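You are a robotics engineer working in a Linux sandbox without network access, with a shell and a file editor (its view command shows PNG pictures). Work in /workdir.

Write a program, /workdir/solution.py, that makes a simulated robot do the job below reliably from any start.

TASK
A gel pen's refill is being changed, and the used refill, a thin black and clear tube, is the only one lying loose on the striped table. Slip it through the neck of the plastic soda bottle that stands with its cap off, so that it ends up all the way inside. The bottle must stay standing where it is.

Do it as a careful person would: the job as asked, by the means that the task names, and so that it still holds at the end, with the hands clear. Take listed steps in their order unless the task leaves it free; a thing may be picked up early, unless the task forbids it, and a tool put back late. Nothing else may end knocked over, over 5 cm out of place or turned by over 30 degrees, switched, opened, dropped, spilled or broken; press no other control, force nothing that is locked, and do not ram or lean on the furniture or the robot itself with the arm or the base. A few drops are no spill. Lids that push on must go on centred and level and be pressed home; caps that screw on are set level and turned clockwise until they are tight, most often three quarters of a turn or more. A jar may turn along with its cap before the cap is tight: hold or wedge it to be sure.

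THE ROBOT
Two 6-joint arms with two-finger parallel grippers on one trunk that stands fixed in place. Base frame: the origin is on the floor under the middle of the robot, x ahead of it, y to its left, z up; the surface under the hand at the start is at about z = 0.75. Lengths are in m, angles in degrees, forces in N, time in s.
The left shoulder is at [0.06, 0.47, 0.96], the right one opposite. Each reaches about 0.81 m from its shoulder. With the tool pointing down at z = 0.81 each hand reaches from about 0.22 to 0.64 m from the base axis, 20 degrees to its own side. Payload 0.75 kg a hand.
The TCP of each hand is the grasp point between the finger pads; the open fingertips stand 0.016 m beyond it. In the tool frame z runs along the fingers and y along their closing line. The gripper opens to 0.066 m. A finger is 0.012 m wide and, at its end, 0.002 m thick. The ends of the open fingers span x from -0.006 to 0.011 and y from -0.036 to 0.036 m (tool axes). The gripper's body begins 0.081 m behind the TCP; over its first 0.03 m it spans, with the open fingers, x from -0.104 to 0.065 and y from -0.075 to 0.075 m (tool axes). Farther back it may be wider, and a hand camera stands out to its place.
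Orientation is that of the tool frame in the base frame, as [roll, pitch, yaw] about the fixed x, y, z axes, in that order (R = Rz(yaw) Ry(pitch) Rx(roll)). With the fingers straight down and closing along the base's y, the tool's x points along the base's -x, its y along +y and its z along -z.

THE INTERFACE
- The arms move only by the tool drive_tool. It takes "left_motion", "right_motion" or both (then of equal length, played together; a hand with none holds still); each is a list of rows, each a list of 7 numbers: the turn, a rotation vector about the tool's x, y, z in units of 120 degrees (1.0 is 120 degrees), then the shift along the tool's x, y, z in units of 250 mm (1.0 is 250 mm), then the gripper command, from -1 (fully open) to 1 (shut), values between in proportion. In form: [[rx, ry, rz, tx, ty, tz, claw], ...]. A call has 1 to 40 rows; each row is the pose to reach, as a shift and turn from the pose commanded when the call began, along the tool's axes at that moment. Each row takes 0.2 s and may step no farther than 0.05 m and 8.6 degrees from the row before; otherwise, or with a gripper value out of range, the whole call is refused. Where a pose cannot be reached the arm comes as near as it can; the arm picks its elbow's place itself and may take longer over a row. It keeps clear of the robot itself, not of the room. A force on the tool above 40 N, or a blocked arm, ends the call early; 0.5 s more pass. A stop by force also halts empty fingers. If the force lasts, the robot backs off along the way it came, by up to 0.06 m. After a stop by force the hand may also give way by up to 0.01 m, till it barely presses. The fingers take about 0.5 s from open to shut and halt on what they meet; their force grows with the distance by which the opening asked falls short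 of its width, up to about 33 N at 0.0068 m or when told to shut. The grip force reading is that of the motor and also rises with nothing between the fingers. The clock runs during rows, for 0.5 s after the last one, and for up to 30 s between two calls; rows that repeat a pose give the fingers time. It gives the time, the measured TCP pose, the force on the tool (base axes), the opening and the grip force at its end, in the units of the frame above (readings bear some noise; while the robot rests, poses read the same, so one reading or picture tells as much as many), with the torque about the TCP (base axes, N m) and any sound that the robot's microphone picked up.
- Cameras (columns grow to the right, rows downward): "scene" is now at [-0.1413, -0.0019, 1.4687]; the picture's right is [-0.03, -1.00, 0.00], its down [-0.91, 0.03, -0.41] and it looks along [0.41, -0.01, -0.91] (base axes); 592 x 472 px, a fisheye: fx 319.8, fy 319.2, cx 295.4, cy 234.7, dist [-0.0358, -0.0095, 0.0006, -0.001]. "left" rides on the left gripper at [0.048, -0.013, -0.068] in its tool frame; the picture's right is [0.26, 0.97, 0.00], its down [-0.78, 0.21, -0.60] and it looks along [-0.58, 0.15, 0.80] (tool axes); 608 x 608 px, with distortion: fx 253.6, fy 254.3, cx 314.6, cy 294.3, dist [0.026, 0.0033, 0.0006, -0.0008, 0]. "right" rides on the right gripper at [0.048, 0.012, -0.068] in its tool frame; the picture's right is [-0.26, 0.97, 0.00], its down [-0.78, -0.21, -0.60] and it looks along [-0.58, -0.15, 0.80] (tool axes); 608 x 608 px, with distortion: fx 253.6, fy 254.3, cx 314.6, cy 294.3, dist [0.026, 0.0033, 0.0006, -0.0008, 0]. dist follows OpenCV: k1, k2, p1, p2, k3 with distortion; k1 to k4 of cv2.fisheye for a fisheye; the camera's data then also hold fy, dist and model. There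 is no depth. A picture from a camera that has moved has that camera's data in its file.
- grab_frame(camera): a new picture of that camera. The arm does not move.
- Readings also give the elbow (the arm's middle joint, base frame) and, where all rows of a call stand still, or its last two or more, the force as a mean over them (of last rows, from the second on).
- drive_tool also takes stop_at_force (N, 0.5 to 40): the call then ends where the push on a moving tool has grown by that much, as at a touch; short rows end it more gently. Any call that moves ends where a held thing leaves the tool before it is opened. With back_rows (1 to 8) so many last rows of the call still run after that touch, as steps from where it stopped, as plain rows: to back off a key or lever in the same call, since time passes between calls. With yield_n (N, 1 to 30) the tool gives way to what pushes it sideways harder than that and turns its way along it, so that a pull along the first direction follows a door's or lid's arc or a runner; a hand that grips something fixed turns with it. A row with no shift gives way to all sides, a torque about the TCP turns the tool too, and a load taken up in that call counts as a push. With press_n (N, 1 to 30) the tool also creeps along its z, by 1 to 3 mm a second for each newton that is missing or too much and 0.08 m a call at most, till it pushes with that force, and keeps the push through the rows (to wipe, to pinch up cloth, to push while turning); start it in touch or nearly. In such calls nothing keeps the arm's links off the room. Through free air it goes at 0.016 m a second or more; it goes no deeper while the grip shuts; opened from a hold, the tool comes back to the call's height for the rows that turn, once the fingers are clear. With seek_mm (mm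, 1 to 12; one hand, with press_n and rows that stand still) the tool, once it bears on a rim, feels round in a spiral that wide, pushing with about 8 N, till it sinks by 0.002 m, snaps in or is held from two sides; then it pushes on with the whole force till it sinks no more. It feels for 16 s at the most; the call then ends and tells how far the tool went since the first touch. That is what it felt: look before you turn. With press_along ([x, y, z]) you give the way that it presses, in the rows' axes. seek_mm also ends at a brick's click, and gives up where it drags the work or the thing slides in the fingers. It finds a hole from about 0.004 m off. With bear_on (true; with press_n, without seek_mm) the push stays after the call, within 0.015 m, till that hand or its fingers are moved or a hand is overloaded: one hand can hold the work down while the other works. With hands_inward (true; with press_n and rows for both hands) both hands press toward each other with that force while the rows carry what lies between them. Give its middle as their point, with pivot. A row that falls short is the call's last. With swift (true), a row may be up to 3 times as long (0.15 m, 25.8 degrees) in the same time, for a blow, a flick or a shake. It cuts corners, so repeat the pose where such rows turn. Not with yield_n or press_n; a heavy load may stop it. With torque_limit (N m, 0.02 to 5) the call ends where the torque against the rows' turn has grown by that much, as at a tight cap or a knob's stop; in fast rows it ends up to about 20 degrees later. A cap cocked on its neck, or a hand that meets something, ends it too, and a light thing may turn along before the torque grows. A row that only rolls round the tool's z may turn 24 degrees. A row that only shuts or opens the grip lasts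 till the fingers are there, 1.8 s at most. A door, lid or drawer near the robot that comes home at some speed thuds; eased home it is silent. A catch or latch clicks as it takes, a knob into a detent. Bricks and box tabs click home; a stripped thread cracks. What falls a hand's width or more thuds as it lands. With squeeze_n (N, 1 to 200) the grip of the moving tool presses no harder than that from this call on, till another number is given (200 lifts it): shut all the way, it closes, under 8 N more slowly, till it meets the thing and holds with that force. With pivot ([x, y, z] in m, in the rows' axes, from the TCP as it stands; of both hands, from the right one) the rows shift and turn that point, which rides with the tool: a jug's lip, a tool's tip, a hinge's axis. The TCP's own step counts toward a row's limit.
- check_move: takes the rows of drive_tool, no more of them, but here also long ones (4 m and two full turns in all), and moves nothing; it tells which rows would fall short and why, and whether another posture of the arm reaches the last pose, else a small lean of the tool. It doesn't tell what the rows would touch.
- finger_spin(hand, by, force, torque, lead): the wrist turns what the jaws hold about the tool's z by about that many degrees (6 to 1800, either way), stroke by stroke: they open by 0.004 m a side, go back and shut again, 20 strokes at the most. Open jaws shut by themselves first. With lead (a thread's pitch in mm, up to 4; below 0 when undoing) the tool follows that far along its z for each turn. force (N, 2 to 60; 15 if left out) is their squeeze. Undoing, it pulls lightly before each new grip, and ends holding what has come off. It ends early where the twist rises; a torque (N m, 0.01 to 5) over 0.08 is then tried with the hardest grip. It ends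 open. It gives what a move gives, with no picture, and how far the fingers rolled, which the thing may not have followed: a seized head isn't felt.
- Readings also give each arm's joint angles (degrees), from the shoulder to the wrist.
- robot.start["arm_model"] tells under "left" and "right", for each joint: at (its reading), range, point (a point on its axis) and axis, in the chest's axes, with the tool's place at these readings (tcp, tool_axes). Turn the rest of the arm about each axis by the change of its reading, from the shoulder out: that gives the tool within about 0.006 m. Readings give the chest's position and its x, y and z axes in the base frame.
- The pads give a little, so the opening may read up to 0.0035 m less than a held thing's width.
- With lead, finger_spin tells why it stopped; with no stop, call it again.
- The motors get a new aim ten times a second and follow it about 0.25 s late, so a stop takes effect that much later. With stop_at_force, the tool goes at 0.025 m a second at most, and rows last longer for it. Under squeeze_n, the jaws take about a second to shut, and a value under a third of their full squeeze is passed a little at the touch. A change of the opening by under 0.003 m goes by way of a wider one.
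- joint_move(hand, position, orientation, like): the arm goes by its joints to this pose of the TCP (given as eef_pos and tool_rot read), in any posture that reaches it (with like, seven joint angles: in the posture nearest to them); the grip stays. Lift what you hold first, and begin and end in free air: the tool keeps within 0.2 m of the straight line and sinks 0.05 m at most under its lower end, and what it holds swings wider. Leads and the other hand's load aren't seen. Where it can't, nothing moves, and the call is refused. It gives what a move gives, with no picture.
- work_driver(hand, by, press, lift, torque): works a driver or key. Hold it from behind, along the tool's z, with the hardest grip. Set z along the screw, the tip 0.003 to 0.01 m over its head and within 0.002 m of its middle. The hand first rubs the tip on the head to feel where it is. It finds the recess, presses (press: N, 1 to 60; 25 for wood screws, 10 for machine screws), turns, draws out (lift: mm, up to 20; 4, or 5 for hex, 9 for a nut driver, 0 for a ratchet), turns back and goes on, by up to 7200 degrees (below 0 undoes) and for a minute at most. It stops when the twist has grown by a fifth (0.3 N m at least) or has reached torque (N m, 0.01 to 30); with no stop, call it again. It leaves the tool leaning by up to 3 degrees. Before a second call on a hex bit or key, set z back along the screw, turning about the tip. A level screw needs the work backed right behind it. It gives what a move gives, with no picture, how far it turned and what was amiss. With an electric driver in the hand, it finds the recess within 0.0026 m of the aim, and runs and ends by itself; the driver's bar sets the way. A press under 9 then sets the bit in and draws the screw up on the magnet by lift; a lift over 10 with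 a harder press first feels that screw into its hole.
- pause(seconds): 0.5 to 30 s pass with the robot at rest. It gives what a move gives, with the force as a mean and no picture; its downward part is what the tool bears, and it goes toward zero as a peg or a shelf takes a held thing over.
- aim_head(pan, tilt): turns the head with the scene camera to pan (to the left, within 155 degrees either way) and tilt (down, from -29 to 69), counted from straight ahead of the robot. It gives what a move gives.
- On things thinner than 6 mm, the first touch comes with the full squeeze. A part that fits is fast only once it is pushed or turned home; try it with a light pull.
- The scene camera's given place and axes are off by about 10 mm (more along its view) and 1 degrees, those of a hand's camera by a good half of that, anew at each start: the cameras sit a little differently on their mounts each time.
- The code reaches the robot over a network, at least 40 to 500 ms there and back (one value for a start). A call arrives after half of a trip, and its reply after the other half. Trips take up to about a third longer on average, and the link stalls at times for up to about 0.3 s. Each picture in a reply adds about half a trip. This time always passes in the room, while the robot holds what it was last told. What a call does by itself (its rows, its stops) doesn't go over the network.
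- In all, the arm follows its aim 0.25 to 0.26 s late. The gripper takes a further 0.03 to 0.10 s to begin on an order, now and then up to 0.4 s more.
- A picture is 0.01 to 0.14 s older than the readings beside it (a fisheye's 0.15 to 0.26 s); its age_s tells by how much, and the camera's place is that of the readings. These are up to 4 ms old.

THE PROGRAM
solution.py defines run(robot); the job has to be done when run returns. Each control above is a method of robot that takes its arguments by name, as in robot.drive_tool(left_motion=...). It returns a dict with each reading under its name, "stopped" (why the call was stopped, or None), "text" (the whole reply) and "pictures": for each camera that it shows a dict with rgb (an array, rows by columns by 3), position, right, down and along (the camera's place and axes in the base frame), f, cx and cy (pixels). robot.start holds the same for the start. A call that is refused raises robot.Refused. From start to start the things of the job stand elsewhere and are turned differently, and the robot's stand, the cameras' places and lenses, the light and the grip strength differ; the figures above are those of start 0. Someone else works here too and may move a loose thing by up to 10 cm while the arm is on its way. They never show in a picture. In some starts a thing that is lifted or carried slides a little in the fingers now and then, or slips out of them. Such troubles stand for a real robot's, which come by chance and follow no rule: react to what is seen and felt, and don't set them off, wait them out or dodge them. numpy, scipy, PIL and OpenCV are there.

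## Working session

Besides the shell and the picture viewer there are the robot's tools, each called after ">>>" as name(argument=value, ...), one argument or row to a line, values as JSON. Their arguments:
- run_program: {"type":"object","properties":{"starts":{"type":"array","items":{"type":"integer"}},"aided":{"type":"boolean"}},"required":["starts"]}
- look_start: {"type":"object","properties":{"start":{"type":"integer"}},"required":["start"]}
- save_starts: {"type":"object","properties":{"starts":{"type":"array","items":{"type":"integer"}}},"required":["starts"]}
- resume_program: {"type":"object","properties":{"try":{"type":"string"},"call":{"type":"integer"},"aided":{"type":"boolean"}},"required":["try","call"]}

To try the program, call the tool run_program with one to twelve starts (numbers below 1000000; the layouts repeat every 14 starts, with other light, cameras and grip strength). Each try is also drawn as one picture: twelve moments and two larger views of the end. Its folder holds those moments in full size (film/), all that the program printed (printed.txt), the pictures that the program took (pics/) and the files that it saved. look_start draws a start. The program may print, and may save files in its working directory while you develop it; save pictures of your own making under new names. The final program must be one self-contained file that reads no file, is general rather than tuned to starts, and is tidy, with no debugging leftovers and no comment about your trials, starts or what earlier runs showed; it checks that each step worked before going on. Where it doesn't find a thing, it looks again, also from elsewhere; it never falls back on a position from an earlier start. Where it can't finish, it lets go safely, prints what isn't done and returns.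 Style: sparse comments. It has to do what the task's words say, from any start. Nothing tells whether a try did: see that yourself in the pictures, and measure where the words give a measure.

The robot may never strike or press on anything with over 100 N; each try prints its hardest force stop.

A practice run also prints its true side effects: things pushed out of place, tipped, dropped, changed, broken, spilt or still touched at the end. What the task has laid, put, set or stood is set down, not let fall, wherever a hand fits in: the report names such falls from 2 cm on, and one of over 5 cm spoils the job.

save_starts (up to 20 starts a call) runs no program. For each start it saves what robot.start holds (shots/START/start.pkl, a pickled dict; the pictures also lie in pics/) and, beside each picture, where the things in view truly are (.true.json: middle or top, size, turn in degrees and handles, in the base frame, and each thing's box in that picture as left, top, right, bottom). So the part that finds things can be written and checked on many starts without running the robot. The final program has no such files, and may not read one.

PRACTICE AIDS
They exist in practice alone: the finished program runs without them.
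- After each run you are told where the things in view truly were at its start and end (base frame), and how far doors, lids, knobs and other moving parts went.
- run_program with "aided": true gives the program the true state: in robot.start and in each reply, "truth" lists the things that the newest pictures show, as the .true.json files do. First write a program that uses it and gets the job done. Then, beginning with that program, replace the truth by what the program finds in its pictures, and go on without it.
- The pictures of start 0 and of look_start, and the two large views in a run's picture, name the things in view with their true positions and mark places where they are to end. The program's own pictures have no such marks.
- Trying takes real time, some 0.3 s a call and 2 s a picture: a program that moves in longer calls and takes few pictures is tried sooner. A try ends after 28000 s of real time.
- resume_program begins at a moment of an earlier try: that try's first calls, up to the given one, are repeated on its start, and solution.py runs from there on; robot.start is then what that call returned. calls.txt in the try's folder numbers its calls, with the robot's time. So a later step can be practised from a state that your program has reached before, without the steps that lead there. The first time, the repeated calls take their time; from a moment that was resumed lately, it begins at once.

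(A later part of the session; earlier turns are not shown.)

View /workdir/view/a.png

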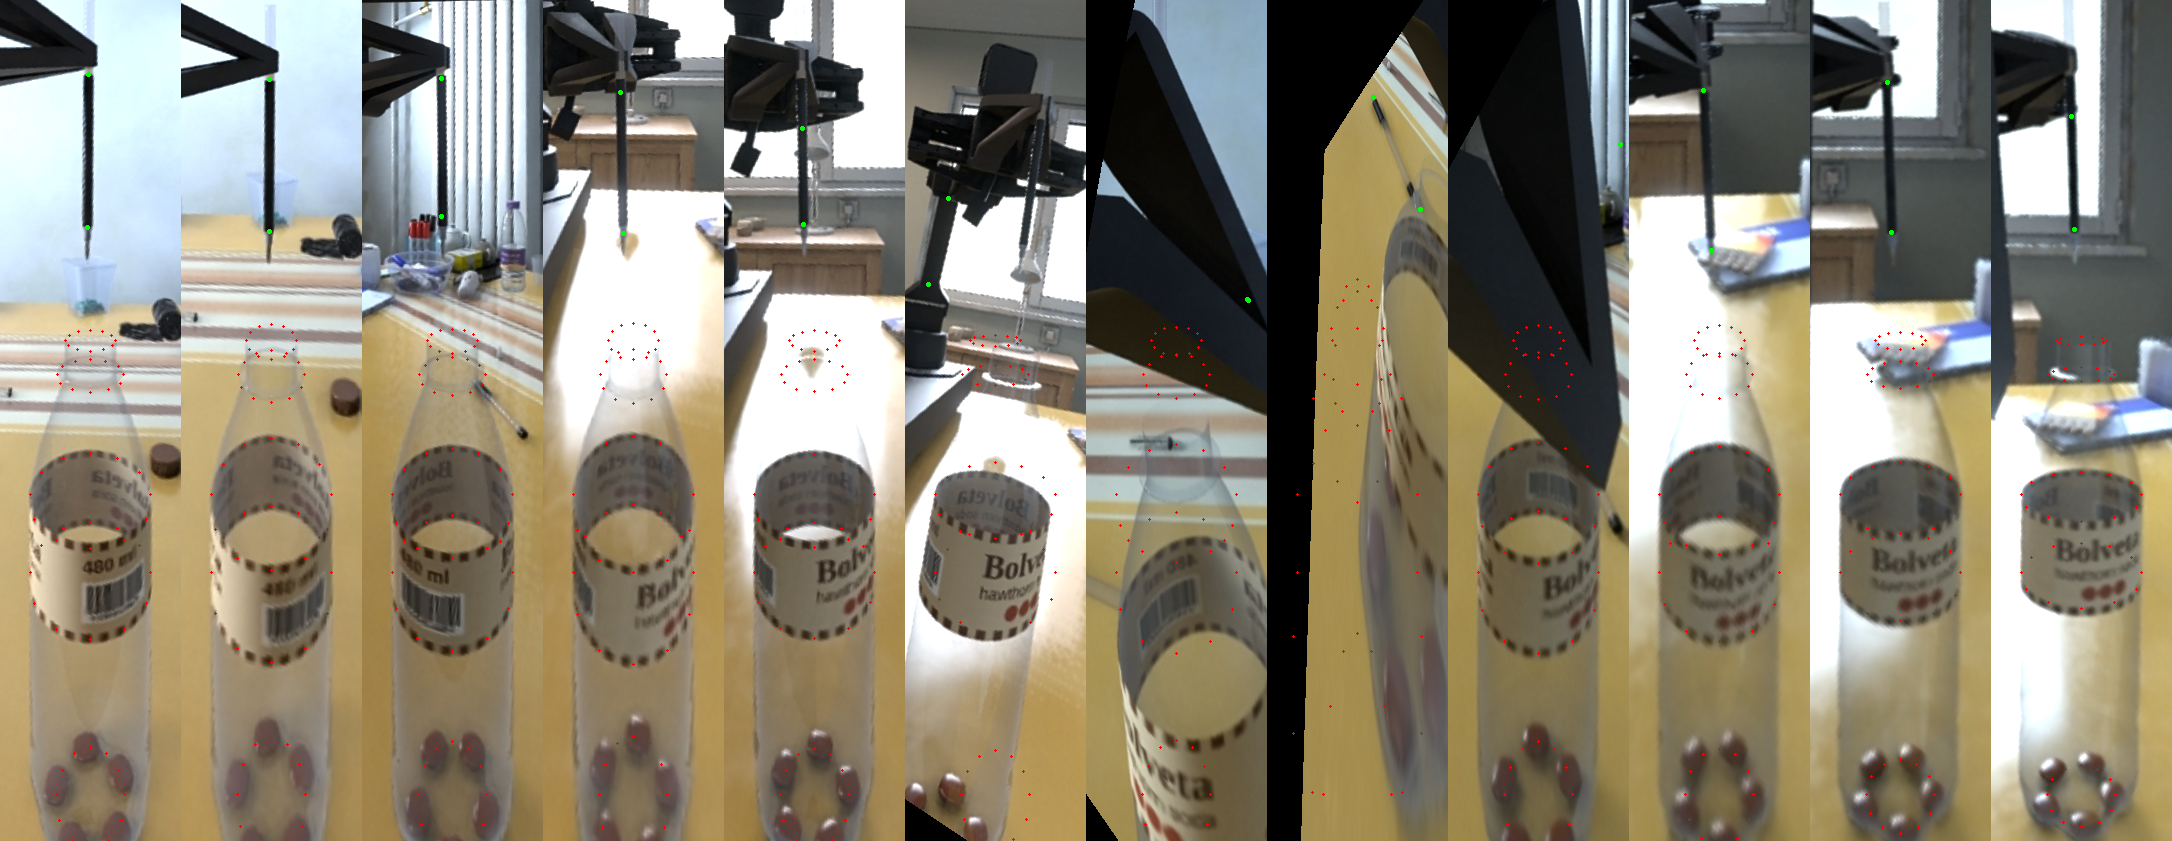

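```bash
cd /workdir; ls; ls dev src runs view; cat src/p0_head.py; cat src/p1_vision.py
```

```text
dev
pics
runs
shots
solution.py
src
start0
view
dev:
bot.py
cam.py
exp1.py
exp2.py
kin.py
mont.py
t1.py
t2.py
t3.py
t4.py
t5.py
tv1.py
tv2.py

runs:
002_start0
003_start0
003_start2
003_start5
004_start2
004_start5

src:
p0_head.py
p1_vision.py

view:
a.png
b.png
r0.png
s0.png
scenes_a.png
scenes_b.png
"""Slip the loose gel-pen refill through the neck of the open soda bottle.

One hand pinches the refill by its clear tail and stands it over the bottle; the
camera of the other hand watches from two sides. The clear neck hardly shows, so
the bottle's axis is taken from the dregs in its feet and its label's borders.
"""
from collections import namedtuple

import cv2
import numpy as np
from scipy.ndimage import map_coordinates, maximum_filter
from scipy.optimize import least_squares, minimize
from scipy.spatial.transform import Rotation

AHEAD, LEFT, UP = np.eye(3)
TABLE = 0.75

REFILL_RADIUS = 0.0025
NIB, BLACK, TAIL = 0.014, 0.076, 0.038

BOTTLE_HEIGHT, BOTTLE_RADIUS, MOUTH_RADIUS = 0.23, 0.03, 0.0108
FEET, FEET_RADIUS, FEET_HEIGHT = 5, 0.017, 0.003
DASHES, DASH_HEIGHTS = 25, (0.114, 0.153)

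FINGER_END = 0.016
FINGER_CORNER = 0.010
PINCH = np.array([0.004, 0.0, FINGER_END - REFILL_RADIUS])
CAMERA = np.array([0.048, 0.0, -0.068])


class Setback(Exception):
    """A step did not work."""


# Geometry

def unit(v):
    v = np.asarray(v, float)
    return v / np.linalg.norm(v, axis=-1, keepdims=True)


def turn(axis, degrees):
    x, y, z = axis
    k = np.array([[0, -z, y], [z, 0, -x], [-y, x, 0]])
    a = np.radians(degrees)
    return np.eye(3) + np.sin(a) * k + (1 - np.cos(a)) * k @ k


def angle_about(axis, a, b):
    a, b = a - axis * (a @ axis), b - axis * (b @ axis)
    return np.degrees(np.arctan2(axis @ np.cross(a, b), a @ b))


def angle_between(a, b):
    return np.degrees(np.arccos(np.clip(unit(a) @ unit(b), -1, 1)))


def wrap(degrees):
    return (degrees + 180.0) % 360.0 - 180.0


def bearing(v):
    return np.degrees(np.arctan2(v[1], v[0]))


def tool_axes(x, z):
    return np.column_stack([x, np.cross(z, x), z])


def ring(radius, height, angles):
    return np.column_stack([radius * np.cos(angles), radius * np.sin(angles), np.full(len(angles), height)])


# Pictures

Bar = namedtuple("Bar", "score start end")
BottleFit = namedtuple("BottleFit", "score foot axes")


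class View:
    """A picture, as log brightness, with its camera's model."""

    def __init__(self, picture):
        self.colour = np.log(np.asarray(picture["rgb"], np.float32) + 12)
        self.shade = np.ascontiguousarray(self.colour[..., 1])
        self.place = np.array(picture["position"], float)
        axes = np.column_stack([picture[k] for k in ("right", "down", "along")])
        self.axes = Rotation.from_matrix(axes).as_matrix()
        self.focal = np.array([picture["f"], picture.get("fy", picture["f"])])
        self.centre = np.array([picture["cx"], picture["cy"]])
        self.dist = np.array(picture.get("dist", np.zeros(5)), float)
        self.fisheye = picture.get("model") == "fisheye"

    def pixels(self, points):
        x, y, z = np.moveaxis((points - self.place) @ self.axes, -1, 0)
        k = self.dist
        if self.fisheye:
            r = np.hypot(x, y) + 1e-12
            t = np.arctan2(r, z)
            t2 = t * t
            s = t * (1 + t2 * (k[0] + t2 * (k[1] + t2 * (k[2] + t2 * k[3])))) / r
            u, v = x * s, y * s
        else:
            x, y = x / np.maximum(z, 1e-3), y / np.maximum(z, 1e-3)
            r2 = x * x + y * y
            s = 1 + r2 * (k[0] + r2 * (k[1] + r2 * k[4]))
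            u = x * s + 2 * k[2] * x * y + k[3] * (r2 + 2 * x * x)
            v = y * s + 2 * k[3] * x * y + k[2] * (r2 + 2 * y * y)
        return np.stack([u, v], -1) * self.focal + self.centre

    def at(self, points, image=None):
        """The picture's values at these points in space; NaN outside it."""
        u, v = np.moveaxis(self.pixels(points), -1, 0)
        return map_coordinates(self.shade if image is None else image, [v, u], order=1, cval=np.nan)

    def pixel_size(self, point):
        return np.linalg.norm(point - self.place) / self.focal[0]


def grid(middle, rows, columns, half_rows, half_columns, step):
    a = np.arange(-round(half_rows / step), round(half_rows / step) + 1) * step
    b = np.arange(-round(half_columns / step), round(half_columns / step) + 1) * step
    return middle + a[:, None, None] * rows + b[None, :, None] * columns


def shifted(image, rows, columns):
    shift = np.float32([[1, 0, -columns], [0, 1, -rows]])
    return cv2.warpAffine(image, shift, image.shape[::-1], borderMode=cv2.BORDER_REPLICATE)


def peaks(score, spacing, count):
    found = np.argwhere((score == maximum_filter(score, spacing)) & (score > 0))
    return [tuple(p) for p in found[np.argsort(-score[tuple(found.T)])[:count]]]


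def darkness(view, points, across):
    """How much darker a line of the refill's width is than both of its sides."""
    side = REFILL_RADIUS + 0.001 + 1.8 * view.pixel_size(points.reshape(-1, 3).mean(0))
    core = np.mean([view.at(points + across * d) for d in (-0.0015, 0, 0.0015)], 0)
    sides = np.minimum(view.at(points + across * side), view.at(points - across * side))
    return np.nan_to_num(np.clip(sides - core, -0.3, 1.5))


def trace_bar(view, middle, along, normal, length):
    """Fit a roughly known dark bar in the plane with this normal, and find its ends."""
    across = np.cross(normal, along)
    offsets = np.linspace(-0.004, 0.004, 25)
    share = np.linspace(0, 1, 40)
    first, last = (o.ravel() for o in np.meshgrid(offsets, offsets))
    sideways = np.outer(first, 1 - share) + np.outer(last, share)
    lines = middle + (share[:, None] - 0.5) * length * along + sideways[..., None] * across
    score = darkness(view, lines, across).mean(1)
    weight = np.maximum(score - 0.85 * score.max(), 1e-9)
    first, last = np.average(first, weights=weight), np.average(last, weights=weight)
    middle, along = middle + across * (first + last) / 2, unit(along * length + across * (last - first))

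    places = np.arange(-0.09, 0.09, 0.0005)
    profile = darkness(view, middle + places[:, None] * along, across)
    level = np.median(profile[np.abs(places) < length / 2])
    total = np.cumsum(np.minimum(profile, level) - level / 2)
    half = len(places) // 2
    start, end = places[np.argmin(total[:half])], places[half + np.argmax(total[half:])]
    return Bar(level, middle + start * along, middle + end * along)


def find_bars(view, middle, along, normal, extent, length, sweep=90, count=5):
    """Thin dark bars of about this length in a plane, the best first."""
    across = np.cross(normal, along)
    step = np.clip(0.8 * view.pixel_size(middle), 0.0008, 0.002)
    points = grid(middle, along, across, *extent, step)
    patch = cv2.GaussianBlur(view.at(points), (0, 0), 0.0009 / step)
    side = (REFILL_RADIUS + 0.001 + 1.8 * view.pixel_size(middle)) / step
    third = length / 3 / step
    best, best_angle = np.zeros_like(patch), np.zeros_like(patch)
    for angle in np.radians(np.arange(-sweep, sweep + 1, 3)):
        c, s = np.cos(angle), np.sin(angle)
        sides = np.minimum(shifted(patch, -s * side, c * side), shifted(patch, s * side, -c * side))
        ridge = np.nan_to_num(np.clip(sides - patch, -0.3, 1.5))
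        piece = np.mean([shifted(ridge, c * d, s * d) for d in np.linspace(-0.42, 0.42, 6) * third], 0)
        pieces = [shifted(piece, c * d, s * d) for d in (-third, 0, third)]
        beyond = [shifted(piece, c * d, s * d) for d in np.array([-1, 1]) * 0.9 * BLACK / step]
        score = (np.min(pieces, 0) + np.mean(pieces, 0)) / 2 - np.maximum(np.mean(beyond, 0), 0)
        best_angle[score > best] = angle
        best = np.maximum(best, score)
    return [trace_bar(view, points[p], along * np.cos(best_angle[p]) + across * np.sin(best_angle[p]), normal, length)
            for p in peaks(best, int(0.03 / step), count)]


def tail_first(view, bar):
    """The bar, turned so that it starts at the clear tail."""
    def pallor(end, outward):
        line = end + np.linspace(NIB + 0.004, TAIL - 0.004, 20)[:, None] * outward
        side = np.cross(UP, outward) * (2 * REFILL_RADIUS + 2 * view.pixel_size(end))
        blue = view.colour[..., 2] - view.colour[..., 0]
        seen = 0.0
        for image in (blue, view.shade):
            step = view.at(line, image) - (view.at(line + side, image) + view.at(line - side, image)) / 2
            seen += abs(np.median(np.nan_to_num(step)))
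        return seen

    along = unit(bar.end - bar.start)
    if pallor(bar.start, -along) >= pallor(bar.end, along):
        return bar
    return Bar(bar.score, bar.end, bar.start)


def find_lying_refill(view, middle, extent):
    """The refill's black part on the table, from tail to nib, or None."""
    middle = np.array([middle[0], middle[1], TABLE + REFILL_RADIUS])
    for bar in find_bars(view, middle, AHEAD, UP, extent, 0.9 * BLACK):
        if bar.score > 0.15 and 0.72 < np.linalg.norm(bar.end - bar.start) / BLACK < 1.3:
            return tail_first(view, bar)
    return None


def find_feet(view, middle, extent, count=3):
    """Places on the table with five dark spots in a ring, as (score, place), the best first."""
    step = 0.0015
    points = grid(np.array([middle[0], middle[1], TABLE + FEET_HEIGHT]), AHEAD, LEFT, *extent, step)
    redness = view.colour[..., 0] - view.colour[..., 1]
    patch = cv2.GaussianBlur(view.at(points, view.shade - redness), (0, 0), 1.2)
    angles = np.radians(np.arange(0, 360, 12))
    on_ring = [shifted(patch, x, y) for x, y, _ in ring(FEET_RADIUS / step, 0, angles)]
    outside = [shifted(patch, x, y) for x, y, _ in ring(1.75 * FEET_RADIUS / step, 0, angles)]
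    period = len(angles) // FEET
    best = np.zeros_like(patch)
    for phase in range(period):
        spots = [np.min([patch, outside[i], on_ring[i - period // 2], on_ring[(i + period // 2) % len(angles)]], 0)
                 - on_ring[i] for i in range(phase, len(angles), period)]
        best = np.maximum(best, np.nan_to_num(np.sort(spots, 0)[:3].clip(0).mean(0)))
    return [(best[p], points[p] - UP * FEET_HEIGHT) for p in peaks(best, 21, count)]


def fit_bottle(view, foot):
    """The bottle's pose in the view's frame, from its feet and the dashed borders of its label."""
    facing = np.radians(bearing(view.place - foot))
    arc = np.radians(np.linspace(-64.8, 64.8, 37))
    taper = np.cos(arc)
    angles = np.array([facing + arc, facing + np.pi + arc] * 2)
    borders = np.array([ring(BOTTLE_RADIUS, h, a) for h, a in zip(np.repeat(DASH_HEIGHTS, 2), angles)])
    wave = taper * np.exp(1j * DASHES * angles) / taper.sum()
    around = np.linspace(0, 2 * np.pi, 40, endpoint=False)
    feet = np.array([ring(FEET_RADIUS + d, FEET_HEIGHT, around) for d in (-0.003, 0, 0.003)])
    dregs = 2 * view.colour[..., 0] - 3 * view.colour[..., 1]

    def pose(x):
        """x: shift of the foot (mm), range (per cent) and lean (degrees)."""
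        x = np.atleast_2d(x)
        flat = np.zeros((len(x), 1))
        origin = view.place + (foot + np.hstack([x[:, :2], flat]) / 1000 - view.place) * (1 + x[:, 2:3] / 100)
        return origin, Rotation.from_rotvec(np.hstack([x[:, 3:], flat]), degrees=True).as_matrix()

    def dashes(origin, axes):
        values = np.nan_to_num(view.at(origin[:, None, None] + np.einsum("nij,akj->naki", axes, borders)))
        values = values - (np.roll(values, 2, -1) + np.roll(values, -2, -1)) / 2
        values[..., [0, 1, -2, -1]] = 0
        spread = np.sqrt(np.average(values**2, -1, taper) + 0.04**2)
        return np.sqrt(2) * (values * wave).sum(-1) / spread

    def cost(x):
        origin, axes = pose(x)
        spots = np.nan_to_num(view.at(origin[0] + feet @ axes[0].T, dregs)).mean(0)
        in_ring = np.sqrt(2) * abs(np.mean(spots * np.exp(1j * FEET * around))) / (spots.std() + 0.05)
        return -abs(dashes(origin, axes).mean()) - 0.7 * in_ring

    leans = np.arange(-10, 10.1, 0.5)
    guesses = np.array([(0, 0, s, a, b) for s in np.arange(-7.5, 8, 2.5) for a in leans for b in leans])
    match = np.abs(dashes(*pose(guesses))).mean(1)
    fits = [minimize(cost, x, method="Nelder-Mead",
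                     options={"initial_simplex": np.vstack([x, x + np.diag([1, 1, 1, 0.4, 0.4])]),
                              "xatol": 0.02, "fatol": 1e-4})
            for x in guesses[np.argsort(-match)[:5]]]
    origin, axes = pose(min(fits, key=lambda fit: fit.fun).x)
    return BottleFit(abs(dashes(origin, axes).mean()), origin[0], axes[0])


def find_bottle(view, near, reach):
    """The bottle in a close view, within reach of a place, or None."""
    for _, foot in find_feet(view, near, (reach, reach)):
        fit = fit_bottle(view, foot)
        if fit.score > 0.5:
            return fit
    return None


def fingertip_offset(view, position, axes, gap):
    """How far from their true place the fingertips show, in tool axes, and their contrast."""
    step = 0.0004
    corner = position + axes @ [FINGER_CORNER, 0, FINGER_END]
    points = grid(corner, axes[:, 0], axes[:, 1], 0.03, 0.03 + gap / 2, step)
    patch = cv2.GaussianBlur(np.nan_to_num(view.at(points)), (0, 0), 0.8)
    offsets = (points - corner) @ axes
    best = (0.0, np.zeros(3))
    for scale in np.arange(0.86, 1.17, 0.03):
        edges = []
        for sign in (-1, 1):
            def probe(x, y):
                return shifted(patch, x / step, sign * (scale * gap / 2 + y) / step)

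            edges.append(np.mean([probe(-d, -0.0007) - probe(-d, 0.0007) for d in (0.001, 0.003, 0.005, 0.007)], 0))
            edges.append(np.mean([probe(0.0012 - 0.37 * d, d) - probe(-0.0008 - 0.37 * d, d)
                                  for d in (0.001, 0.003, 0.005, 0.007)], 0))
        score = (np.min(edges, 0) + np.mean(edges, 0)) / 2 * (np.abs(offsets).max(-1) < 0.016)
        at = np.unravel_index(np.argmax(score), score.shape)
        best = max(best, (score[at], offsets[at]), key=lambda b: b[0])
    return best[1], best[0]
```

```bash
cd /workdir; cat dev/kin.py; cat dev/bot.py; cat dev/exp2.py; cat dev/mont.py
```

```text
import numpy as np
from scipy.spatial.transform import Rotation as Rot

UP = np.array([0.0, 0.0, 1.0])


def unit(v):
    v = np.asarray(v, float)
    return v / np.linalg.norm(v, axis=-1, keepdims=True)


def turn(axis, degrees):
    x, y, z = axis
    k = np.array([[0, -z, y], [z, 0, -x], [-y, x, 0]])
    a = np.radians(degrees)
    return np.eye(3) + np.sin(a) * k + (1 - np.cos(a)) * k @ k


def angle_about(axis, a, b):
    a, b = a - axis * (a @ axis), b - axis * (b @ axis)
    return np.degrees(np.arctan2(axis @ np.cross(a, b), a @ b))


def wrap(degrees):
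    return (degrees + 180.0) % 360.0 - 180.0


class Kinematics:
    """Closed-form model of one arm, elbow up."""

    def __init__(self, start, side):
        model = start["arm_model"][side]
        chest, axes = np.array(start["chest position"]), np.array(start["chest axes"])
        self.used = [i for i, a in enumerate(model["axis"]) if np.linalg.norm(a) > 0.5]
        self.at = np.array(model["at"])[self.used]
        self.range = np.array(model["range"])[self.used]
        self.point = chest + np.array(model["point"])[self.used] @ axes
        self.axis = unit(np.array(model["axis"])[self.used] @ axes)
        self.tcp = chest + np.array(model["tcp"]) @ axes
        self.tool = Rot.from_matrix((np.array(model["tool_axes"]) @ axes).T).as_matrix()
        self.shoulder, self.elbow, self.wrist = self.point[1], self.point[2], self.point[4]
        self.upper = np.linalg.norm(self.elbow - self.shoulder)
        self.fore = np.linalg.norm(self.wrist - self.elbow)
        self.hand = self.tool.T @ (self.tcp - self.wrist)

    def forward(self, q):
        R, t = np.eye(3), np.zeros(3)
        for a, p, d in zip(self.axis, self.point, np.asarray(q) - self.at):
            r = turn(a, d)
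            R, t = R @ r, t + R @ (p - r @ p)
        return R @ self.tcp + t, R @ self.tool

    def solve(self, p, R):
        """All (joint angles, elbow, wrist) that give this tool pose."""
        ax = self.axis
        wrist = p - R @ self.hand
        w, w0 = wrist - self.shoulder, self.wrist - self.shoulder
        reach = np.linalg.norm(w)
        if not 0.12 < reach < self.upper + self.fore:
            return []
        bend = np.degrees(np.arccos((reach**2 - self.upper**2 - self.fore**2) / (2 * self.upper * self.fore)))
        upper, fore = self.elbow - self.shoulder, self.wrist - self.elbow
        d0 = angle_about(ax[0], w0, w)
        d2 = bend - angle_about(ax[2], upper, fore)
        r0, r2 = turn(ax[0], d0), turn(ax[2], d2)
        d1 = angle_about(ax[1], upper + r2 @ fore, r0.T @ w)
        r01 = r0 @ turn(ax[1], d1)
        rest = (r01 @ r2).T @ R @ self.tool.T
        last = rest @ ax[5]
        opening = np.degrees(np.arccos(np.clip(last @ ax[3], -1, 1)))
        found = []
        for sign in (1, -1):
            d4 = sign * opening - angle_about(ax[4], ax[3], ax[5])
            r4 = turn(ax[4], d4)
            d3 = angle_about(ax[3], r4 @ ax[5], last)
            d5 = angle_about(ax[5], ax[4], (turn(ax[3], d3) @ r4).T @ rest @ ax[4])
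            q = wrap(self.at + [d0, d1, d2, d3, d4, d5])
            found.append((q, self.shoulder + r01 @ upper, wrist))
        return found

    def margin(self, q):
        return min((q - self.range[:, 0]).min(), (self.range[:, 1] - q).min())
import pickle, time
np.set_printoptions(precision=4, suppress=True, linewidth=200)
LOG=[]
def frame(x,z):
    return np.column_stack([x,np.cross(z,x),z])
class Bot:
    def __init__(s,robot):
        s.r=robot; s.last=robot.start
        s.cmd={a:s.pose(a) for a in ('left','right')}
        s.claw={'left':-1,'right':-1}
        s.kin={a:Kinematics(robot.start,a) for a in ('left','right')}
        s.truth={}
        s.note('start',robot.start)
    def note(s,tag,rep):
        for o in (rep.get('truth') or {}).get('things',[]) if isinstance(rep.get('truth'),dict) else (rep.get('truth') or []):
            s.truth[o['name']]=o
        LOG.append((tag,rep,dict(s.cmd)))
        if 'left_eef_pos' in rep: s.last=rep
        return rep
    def pose(s,a):
        return np.array(s.last[a+'_eef_pos']),Rot.from_euler('xyz',s.last[a+'_tool_rot'],degrees=True).as_matrix()
    def show(s,a,tag=''):
        p,R=s.pose(a); cp,cR=s.cmd[a]
        print(tag,a,'t',s.last['t'],'p',p,'err',((p-cp)*1000).round(1),np.degrees(Rot.from_matrix(R@cR.T).as_rotvec()).round(1),'F',s.last[a+'_force'],'gap',s.last[a+'_finger_gap'],s.last[a+'_gripper_force'],'q',s.last[a+'_joint angles'],s.last['stopped'])
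    def path(s,a,poses,claw=None,**kw):
        if claw is not None: s.claw[a]=claw
        for i in range(0,len(poses),40):
            p0,R0=s.cmd[a]
            rows=[[*(np.degrees(Rot.from_matrix(R0.T@R).as_rotvec())/120),*(R0.T@(p-p0)/0.25),s.claw[a]] for p,R in poses[i:i+40]]
            rows=[[float(v) for v in r] for r in rows]
            s.cmd[a]=poses[i:i+40][-1]
            rep=s.note('drive',s.r.drive_tool(**{a+'_motion':rows},**kw))
        s.show(a)
        return rep
    def move(s,a,p,R=None,claw=None,step=0.03,hold=0,**kw):
        p0,R0=s.cmd[a]
        R=R0 if R is None else R
        rv=Rot.from_matrix(R0.T@R).as_rotvec()
        n=max(1,int(np.ceil(max(np.linalg.norm(p-p0)/step,np.degrees(np.linalg.norm(rv))/7))))
        poses=[(p0+(p-p0)*t,R0@Rot.from_rotvec(rv*t).as_matrix()) for t in np.arange(1,n+1)/n]
        return s.path(a,poses+poses[-1:]*hold,claw,**kw)
    def jmove(s,a,p,R,q):
        s.cmd[a]=(p,R)
        rep=s.note('jmove',s.r.joint_move(hand=a,position=[float(v) for v in p],orientation=[float(v) for v in Rot.from_matrix(R).as_euler('xyz',degrees=True)],like=[float(v) for v in np.insert(q,2,0)]))
        s.show(a,'jm'); return rep
    def q(s,a):
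        return np.delete(np.array(s.last[a+'_joint angles']),2)
    def jpath(s,a,q1,claw=None):
        k=s.kin[a]; qm=s.q(a)
        c=[x[0] for x in k.solve(*s.cmd[a])]
        q0=min(c,key=lambda q:np.abs(q-qm).sum()) if c else qm
        n=2
        while True:
            P=[s.cmd[a]]+[k.forward(q0+(q1-q0)*t) for t in np.arange(1,n+1)/n]
            if all(np.linalg.norm(x[0]-y[0])<0.04 and Rot.from_matrix(x[1].T@y[1]).magnitude()<np.radians(8) for x,y in zip(P,P[1:])): break
            n+=1
        return s.path(a,P[1:],claw)
    def grab(s,c,tag=''):
        rep=s.note('grab '+c+' '+tag,s.r.grab_frame(camera=c))
        print('grab',c,tag,len(LOG)-1,[s.truth['old refill'][k] for k in ('centre','yaw','tilt','foot_top_z')])
        return rep
def run(robot):
    try: go(robot)
    finally: pickle.dump(LOG,open('log.pkl','wb'))
def view_pose(side,T,az,el,D,beta):
    h=turn(UP,az)[:,0]; lat=np.cross(UP,h)
    v=turn(lat,el)@h; z=turn(lat,el+beta)@h; x=turn(lat,el+beta+90)@h
    R=frame(x,z)
    return T-v*D-R@np.array([0.048,0,-0.068]),R
def go(robot):
    b=Bot(robot)
    b.note('head',robot.aim_head(pan=0,tilt=48))
    Rd=frame(np.array([-1.,0,0]),-UP)
    b.move('right',np.array([0.3,-0.47,1.17]),Rd)
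    b.move('left',np.array([0.3,0.47,1.17]),Rd)
    b.grab('scene','survey')
    c=np.array(b.truth['old refill']['centre']); bo=np.array(b.truth['soda bottle']['centre'])
    k=b.kin['left']
    u=np.array([0,-1.,0]); R=frame(u,-UP); g=c-u*0.042
    nat=lambda k,p,R: min((x[0] for x in k.solve(p,R)),key=lambda q:abs(q[3]))
    b.jmove('left',g+UP*0.16,R,nat(k,g+UP*0.16,R)); b.grab('left','h16o')
    b.move('left',g+UP*0.16,R,claw=1,hold=2); b.grab('left','h16')
    c=np.array(b.truth['old refill']['centre']); g=c-u*0.042
    b.move('left',g+UP*0.08,R,claw=0.2,hold=2); b.grab('left','h8')
    c=np.array(b.truth['old refill']['centre']); g=c-u*0.042
    b.move('left',g+UP*0.04,R); b.grab('left','h4')
    e0=b.pose('left')[0][2]-b.cmd['left'][0][2]
    for h in np.arange(0.03,0.0,-0.003):
        b.move('left',g+UP*h,R)
        e=b.pose('left')[0][2]-b.cmd['left'][0][2]
        if e-e0>0.002: break
    b.move('left',b.cmd['left'][0]+UP*(e+0.002)); b.move('left',b.cmd['left'][0]+UP*(0.002))
    b.grab('left','touch')
    b.move('left',b.cmd['left'][0],claw=1,hold=3); b.grab('left','shut')
    b.move('left',g+UP*0.1); b.grab('left','lift')
    b.note('pause',robot.pause(seconds=2)); b.show('left','pause')
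    b.move('left',g+UP*0.1,hold=5); b.move('left',g+UP*0.09); b.move('left',g+UP*0.07); b.move('left',g+UP*0.08);b.move('left',g+UP*0.1)
    print(robot.check_move(left_motion=[[0,0,0,0,0,0,1]])['text'])
    neck=np.array([bo[0],bo[1],0.98])
    h=unit((neck-k.shoulder)*[1,1,0]); Ri=frame(-UP,h)
    p=k.shoulder+h*0.55; p[2]=1.14
    p1=k.shoulder+h*0.42; p1[2]=1.03; R1=frame(-h,-UP)
    b.jpath('left',nat(k,p1,R1))
    q=nat(k,p,Ri); print(q); q[[3,5]]=0
    b.jpath('left',q); b.grab('left','up'); b.grab('scene','up')
    b.move('left',neck+UP*0.18-h*0.05)
    b.move('left',neck+UP*0.15-h*0.013); b.grab('left','over'); b.grab('scene','over')
    kr=b.kin['right']
    az0=np.degrees(np.arctan2(*(neck-kr.shoulder)[1::-1]))
    for daz,el,D in [(-45,20,0.22),(-45,35,0.24),(0,25,0.2),(45,35,0.24),(45,20,0.22),(45,5,0.2)]:
        p,R=view_pose('right',neck,az0+daz,el,D,30)
        try:
            q=max((x[0] for x in kr.solve(p,R)),key=lambda q:q[4]); print(q)
            b.jpath('right',q); b.grab('right',f'view {daz} {el}')
        except Exception as e: print('fail',e)
    b.grab('scene','watch'); b.grab('left','watch')
    for d in [(0.005,0,0),(0,0.005,0),(-0.002,0,0),(0,-0.002,0),(-0.003,-0.003,0)]:
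        p=b.cmd['left'][0]+d; h=unit((p-k.shoulder)*[1,1,0])
        b.move('left',p,frame(-UP,h)); b.grab('right','nudge')
    b.move('left',b.cmd['left'][0]-h*0.06); b.grab('right','back')
    for i in range(3):
        b.move('left',b.cmd['left'][0]-UP*0.03,step=0.01); b.grab('right','down')
import sys,cv2,numpy as np,os
def mont(ims,out,cols=3,labels=None):
    h=max(i.shape[0] for i in ims); w=max(i.shape[1] for i in ims)
    rows=(len(ims)+cols-1)//cols
    M=np.zeros((rows*h,cols*w,3),np.uint8)
    for k,i in enumerate(ims):
        i=np.ascontiguousarray(i if i.ndim==3 else np.dstack([i]*3))
        if labels: cv2.putText(i,str(labels[k]),(4,14),0,0.45,(0,255,0),1)
        M[k//cols*h:k//cols*h+i.shape[0],k%cols*w:k%cols*w+i.shape[1]]=i
    cv2.imwrite(out,M)
if __name__=='__main__':
    fs=sys.argv[3:]
    mont([cv2.imread(f) for f in fs],sys.argv[1],int(sys.argv[2]),[os.path.basename(f) for f in fs])
```

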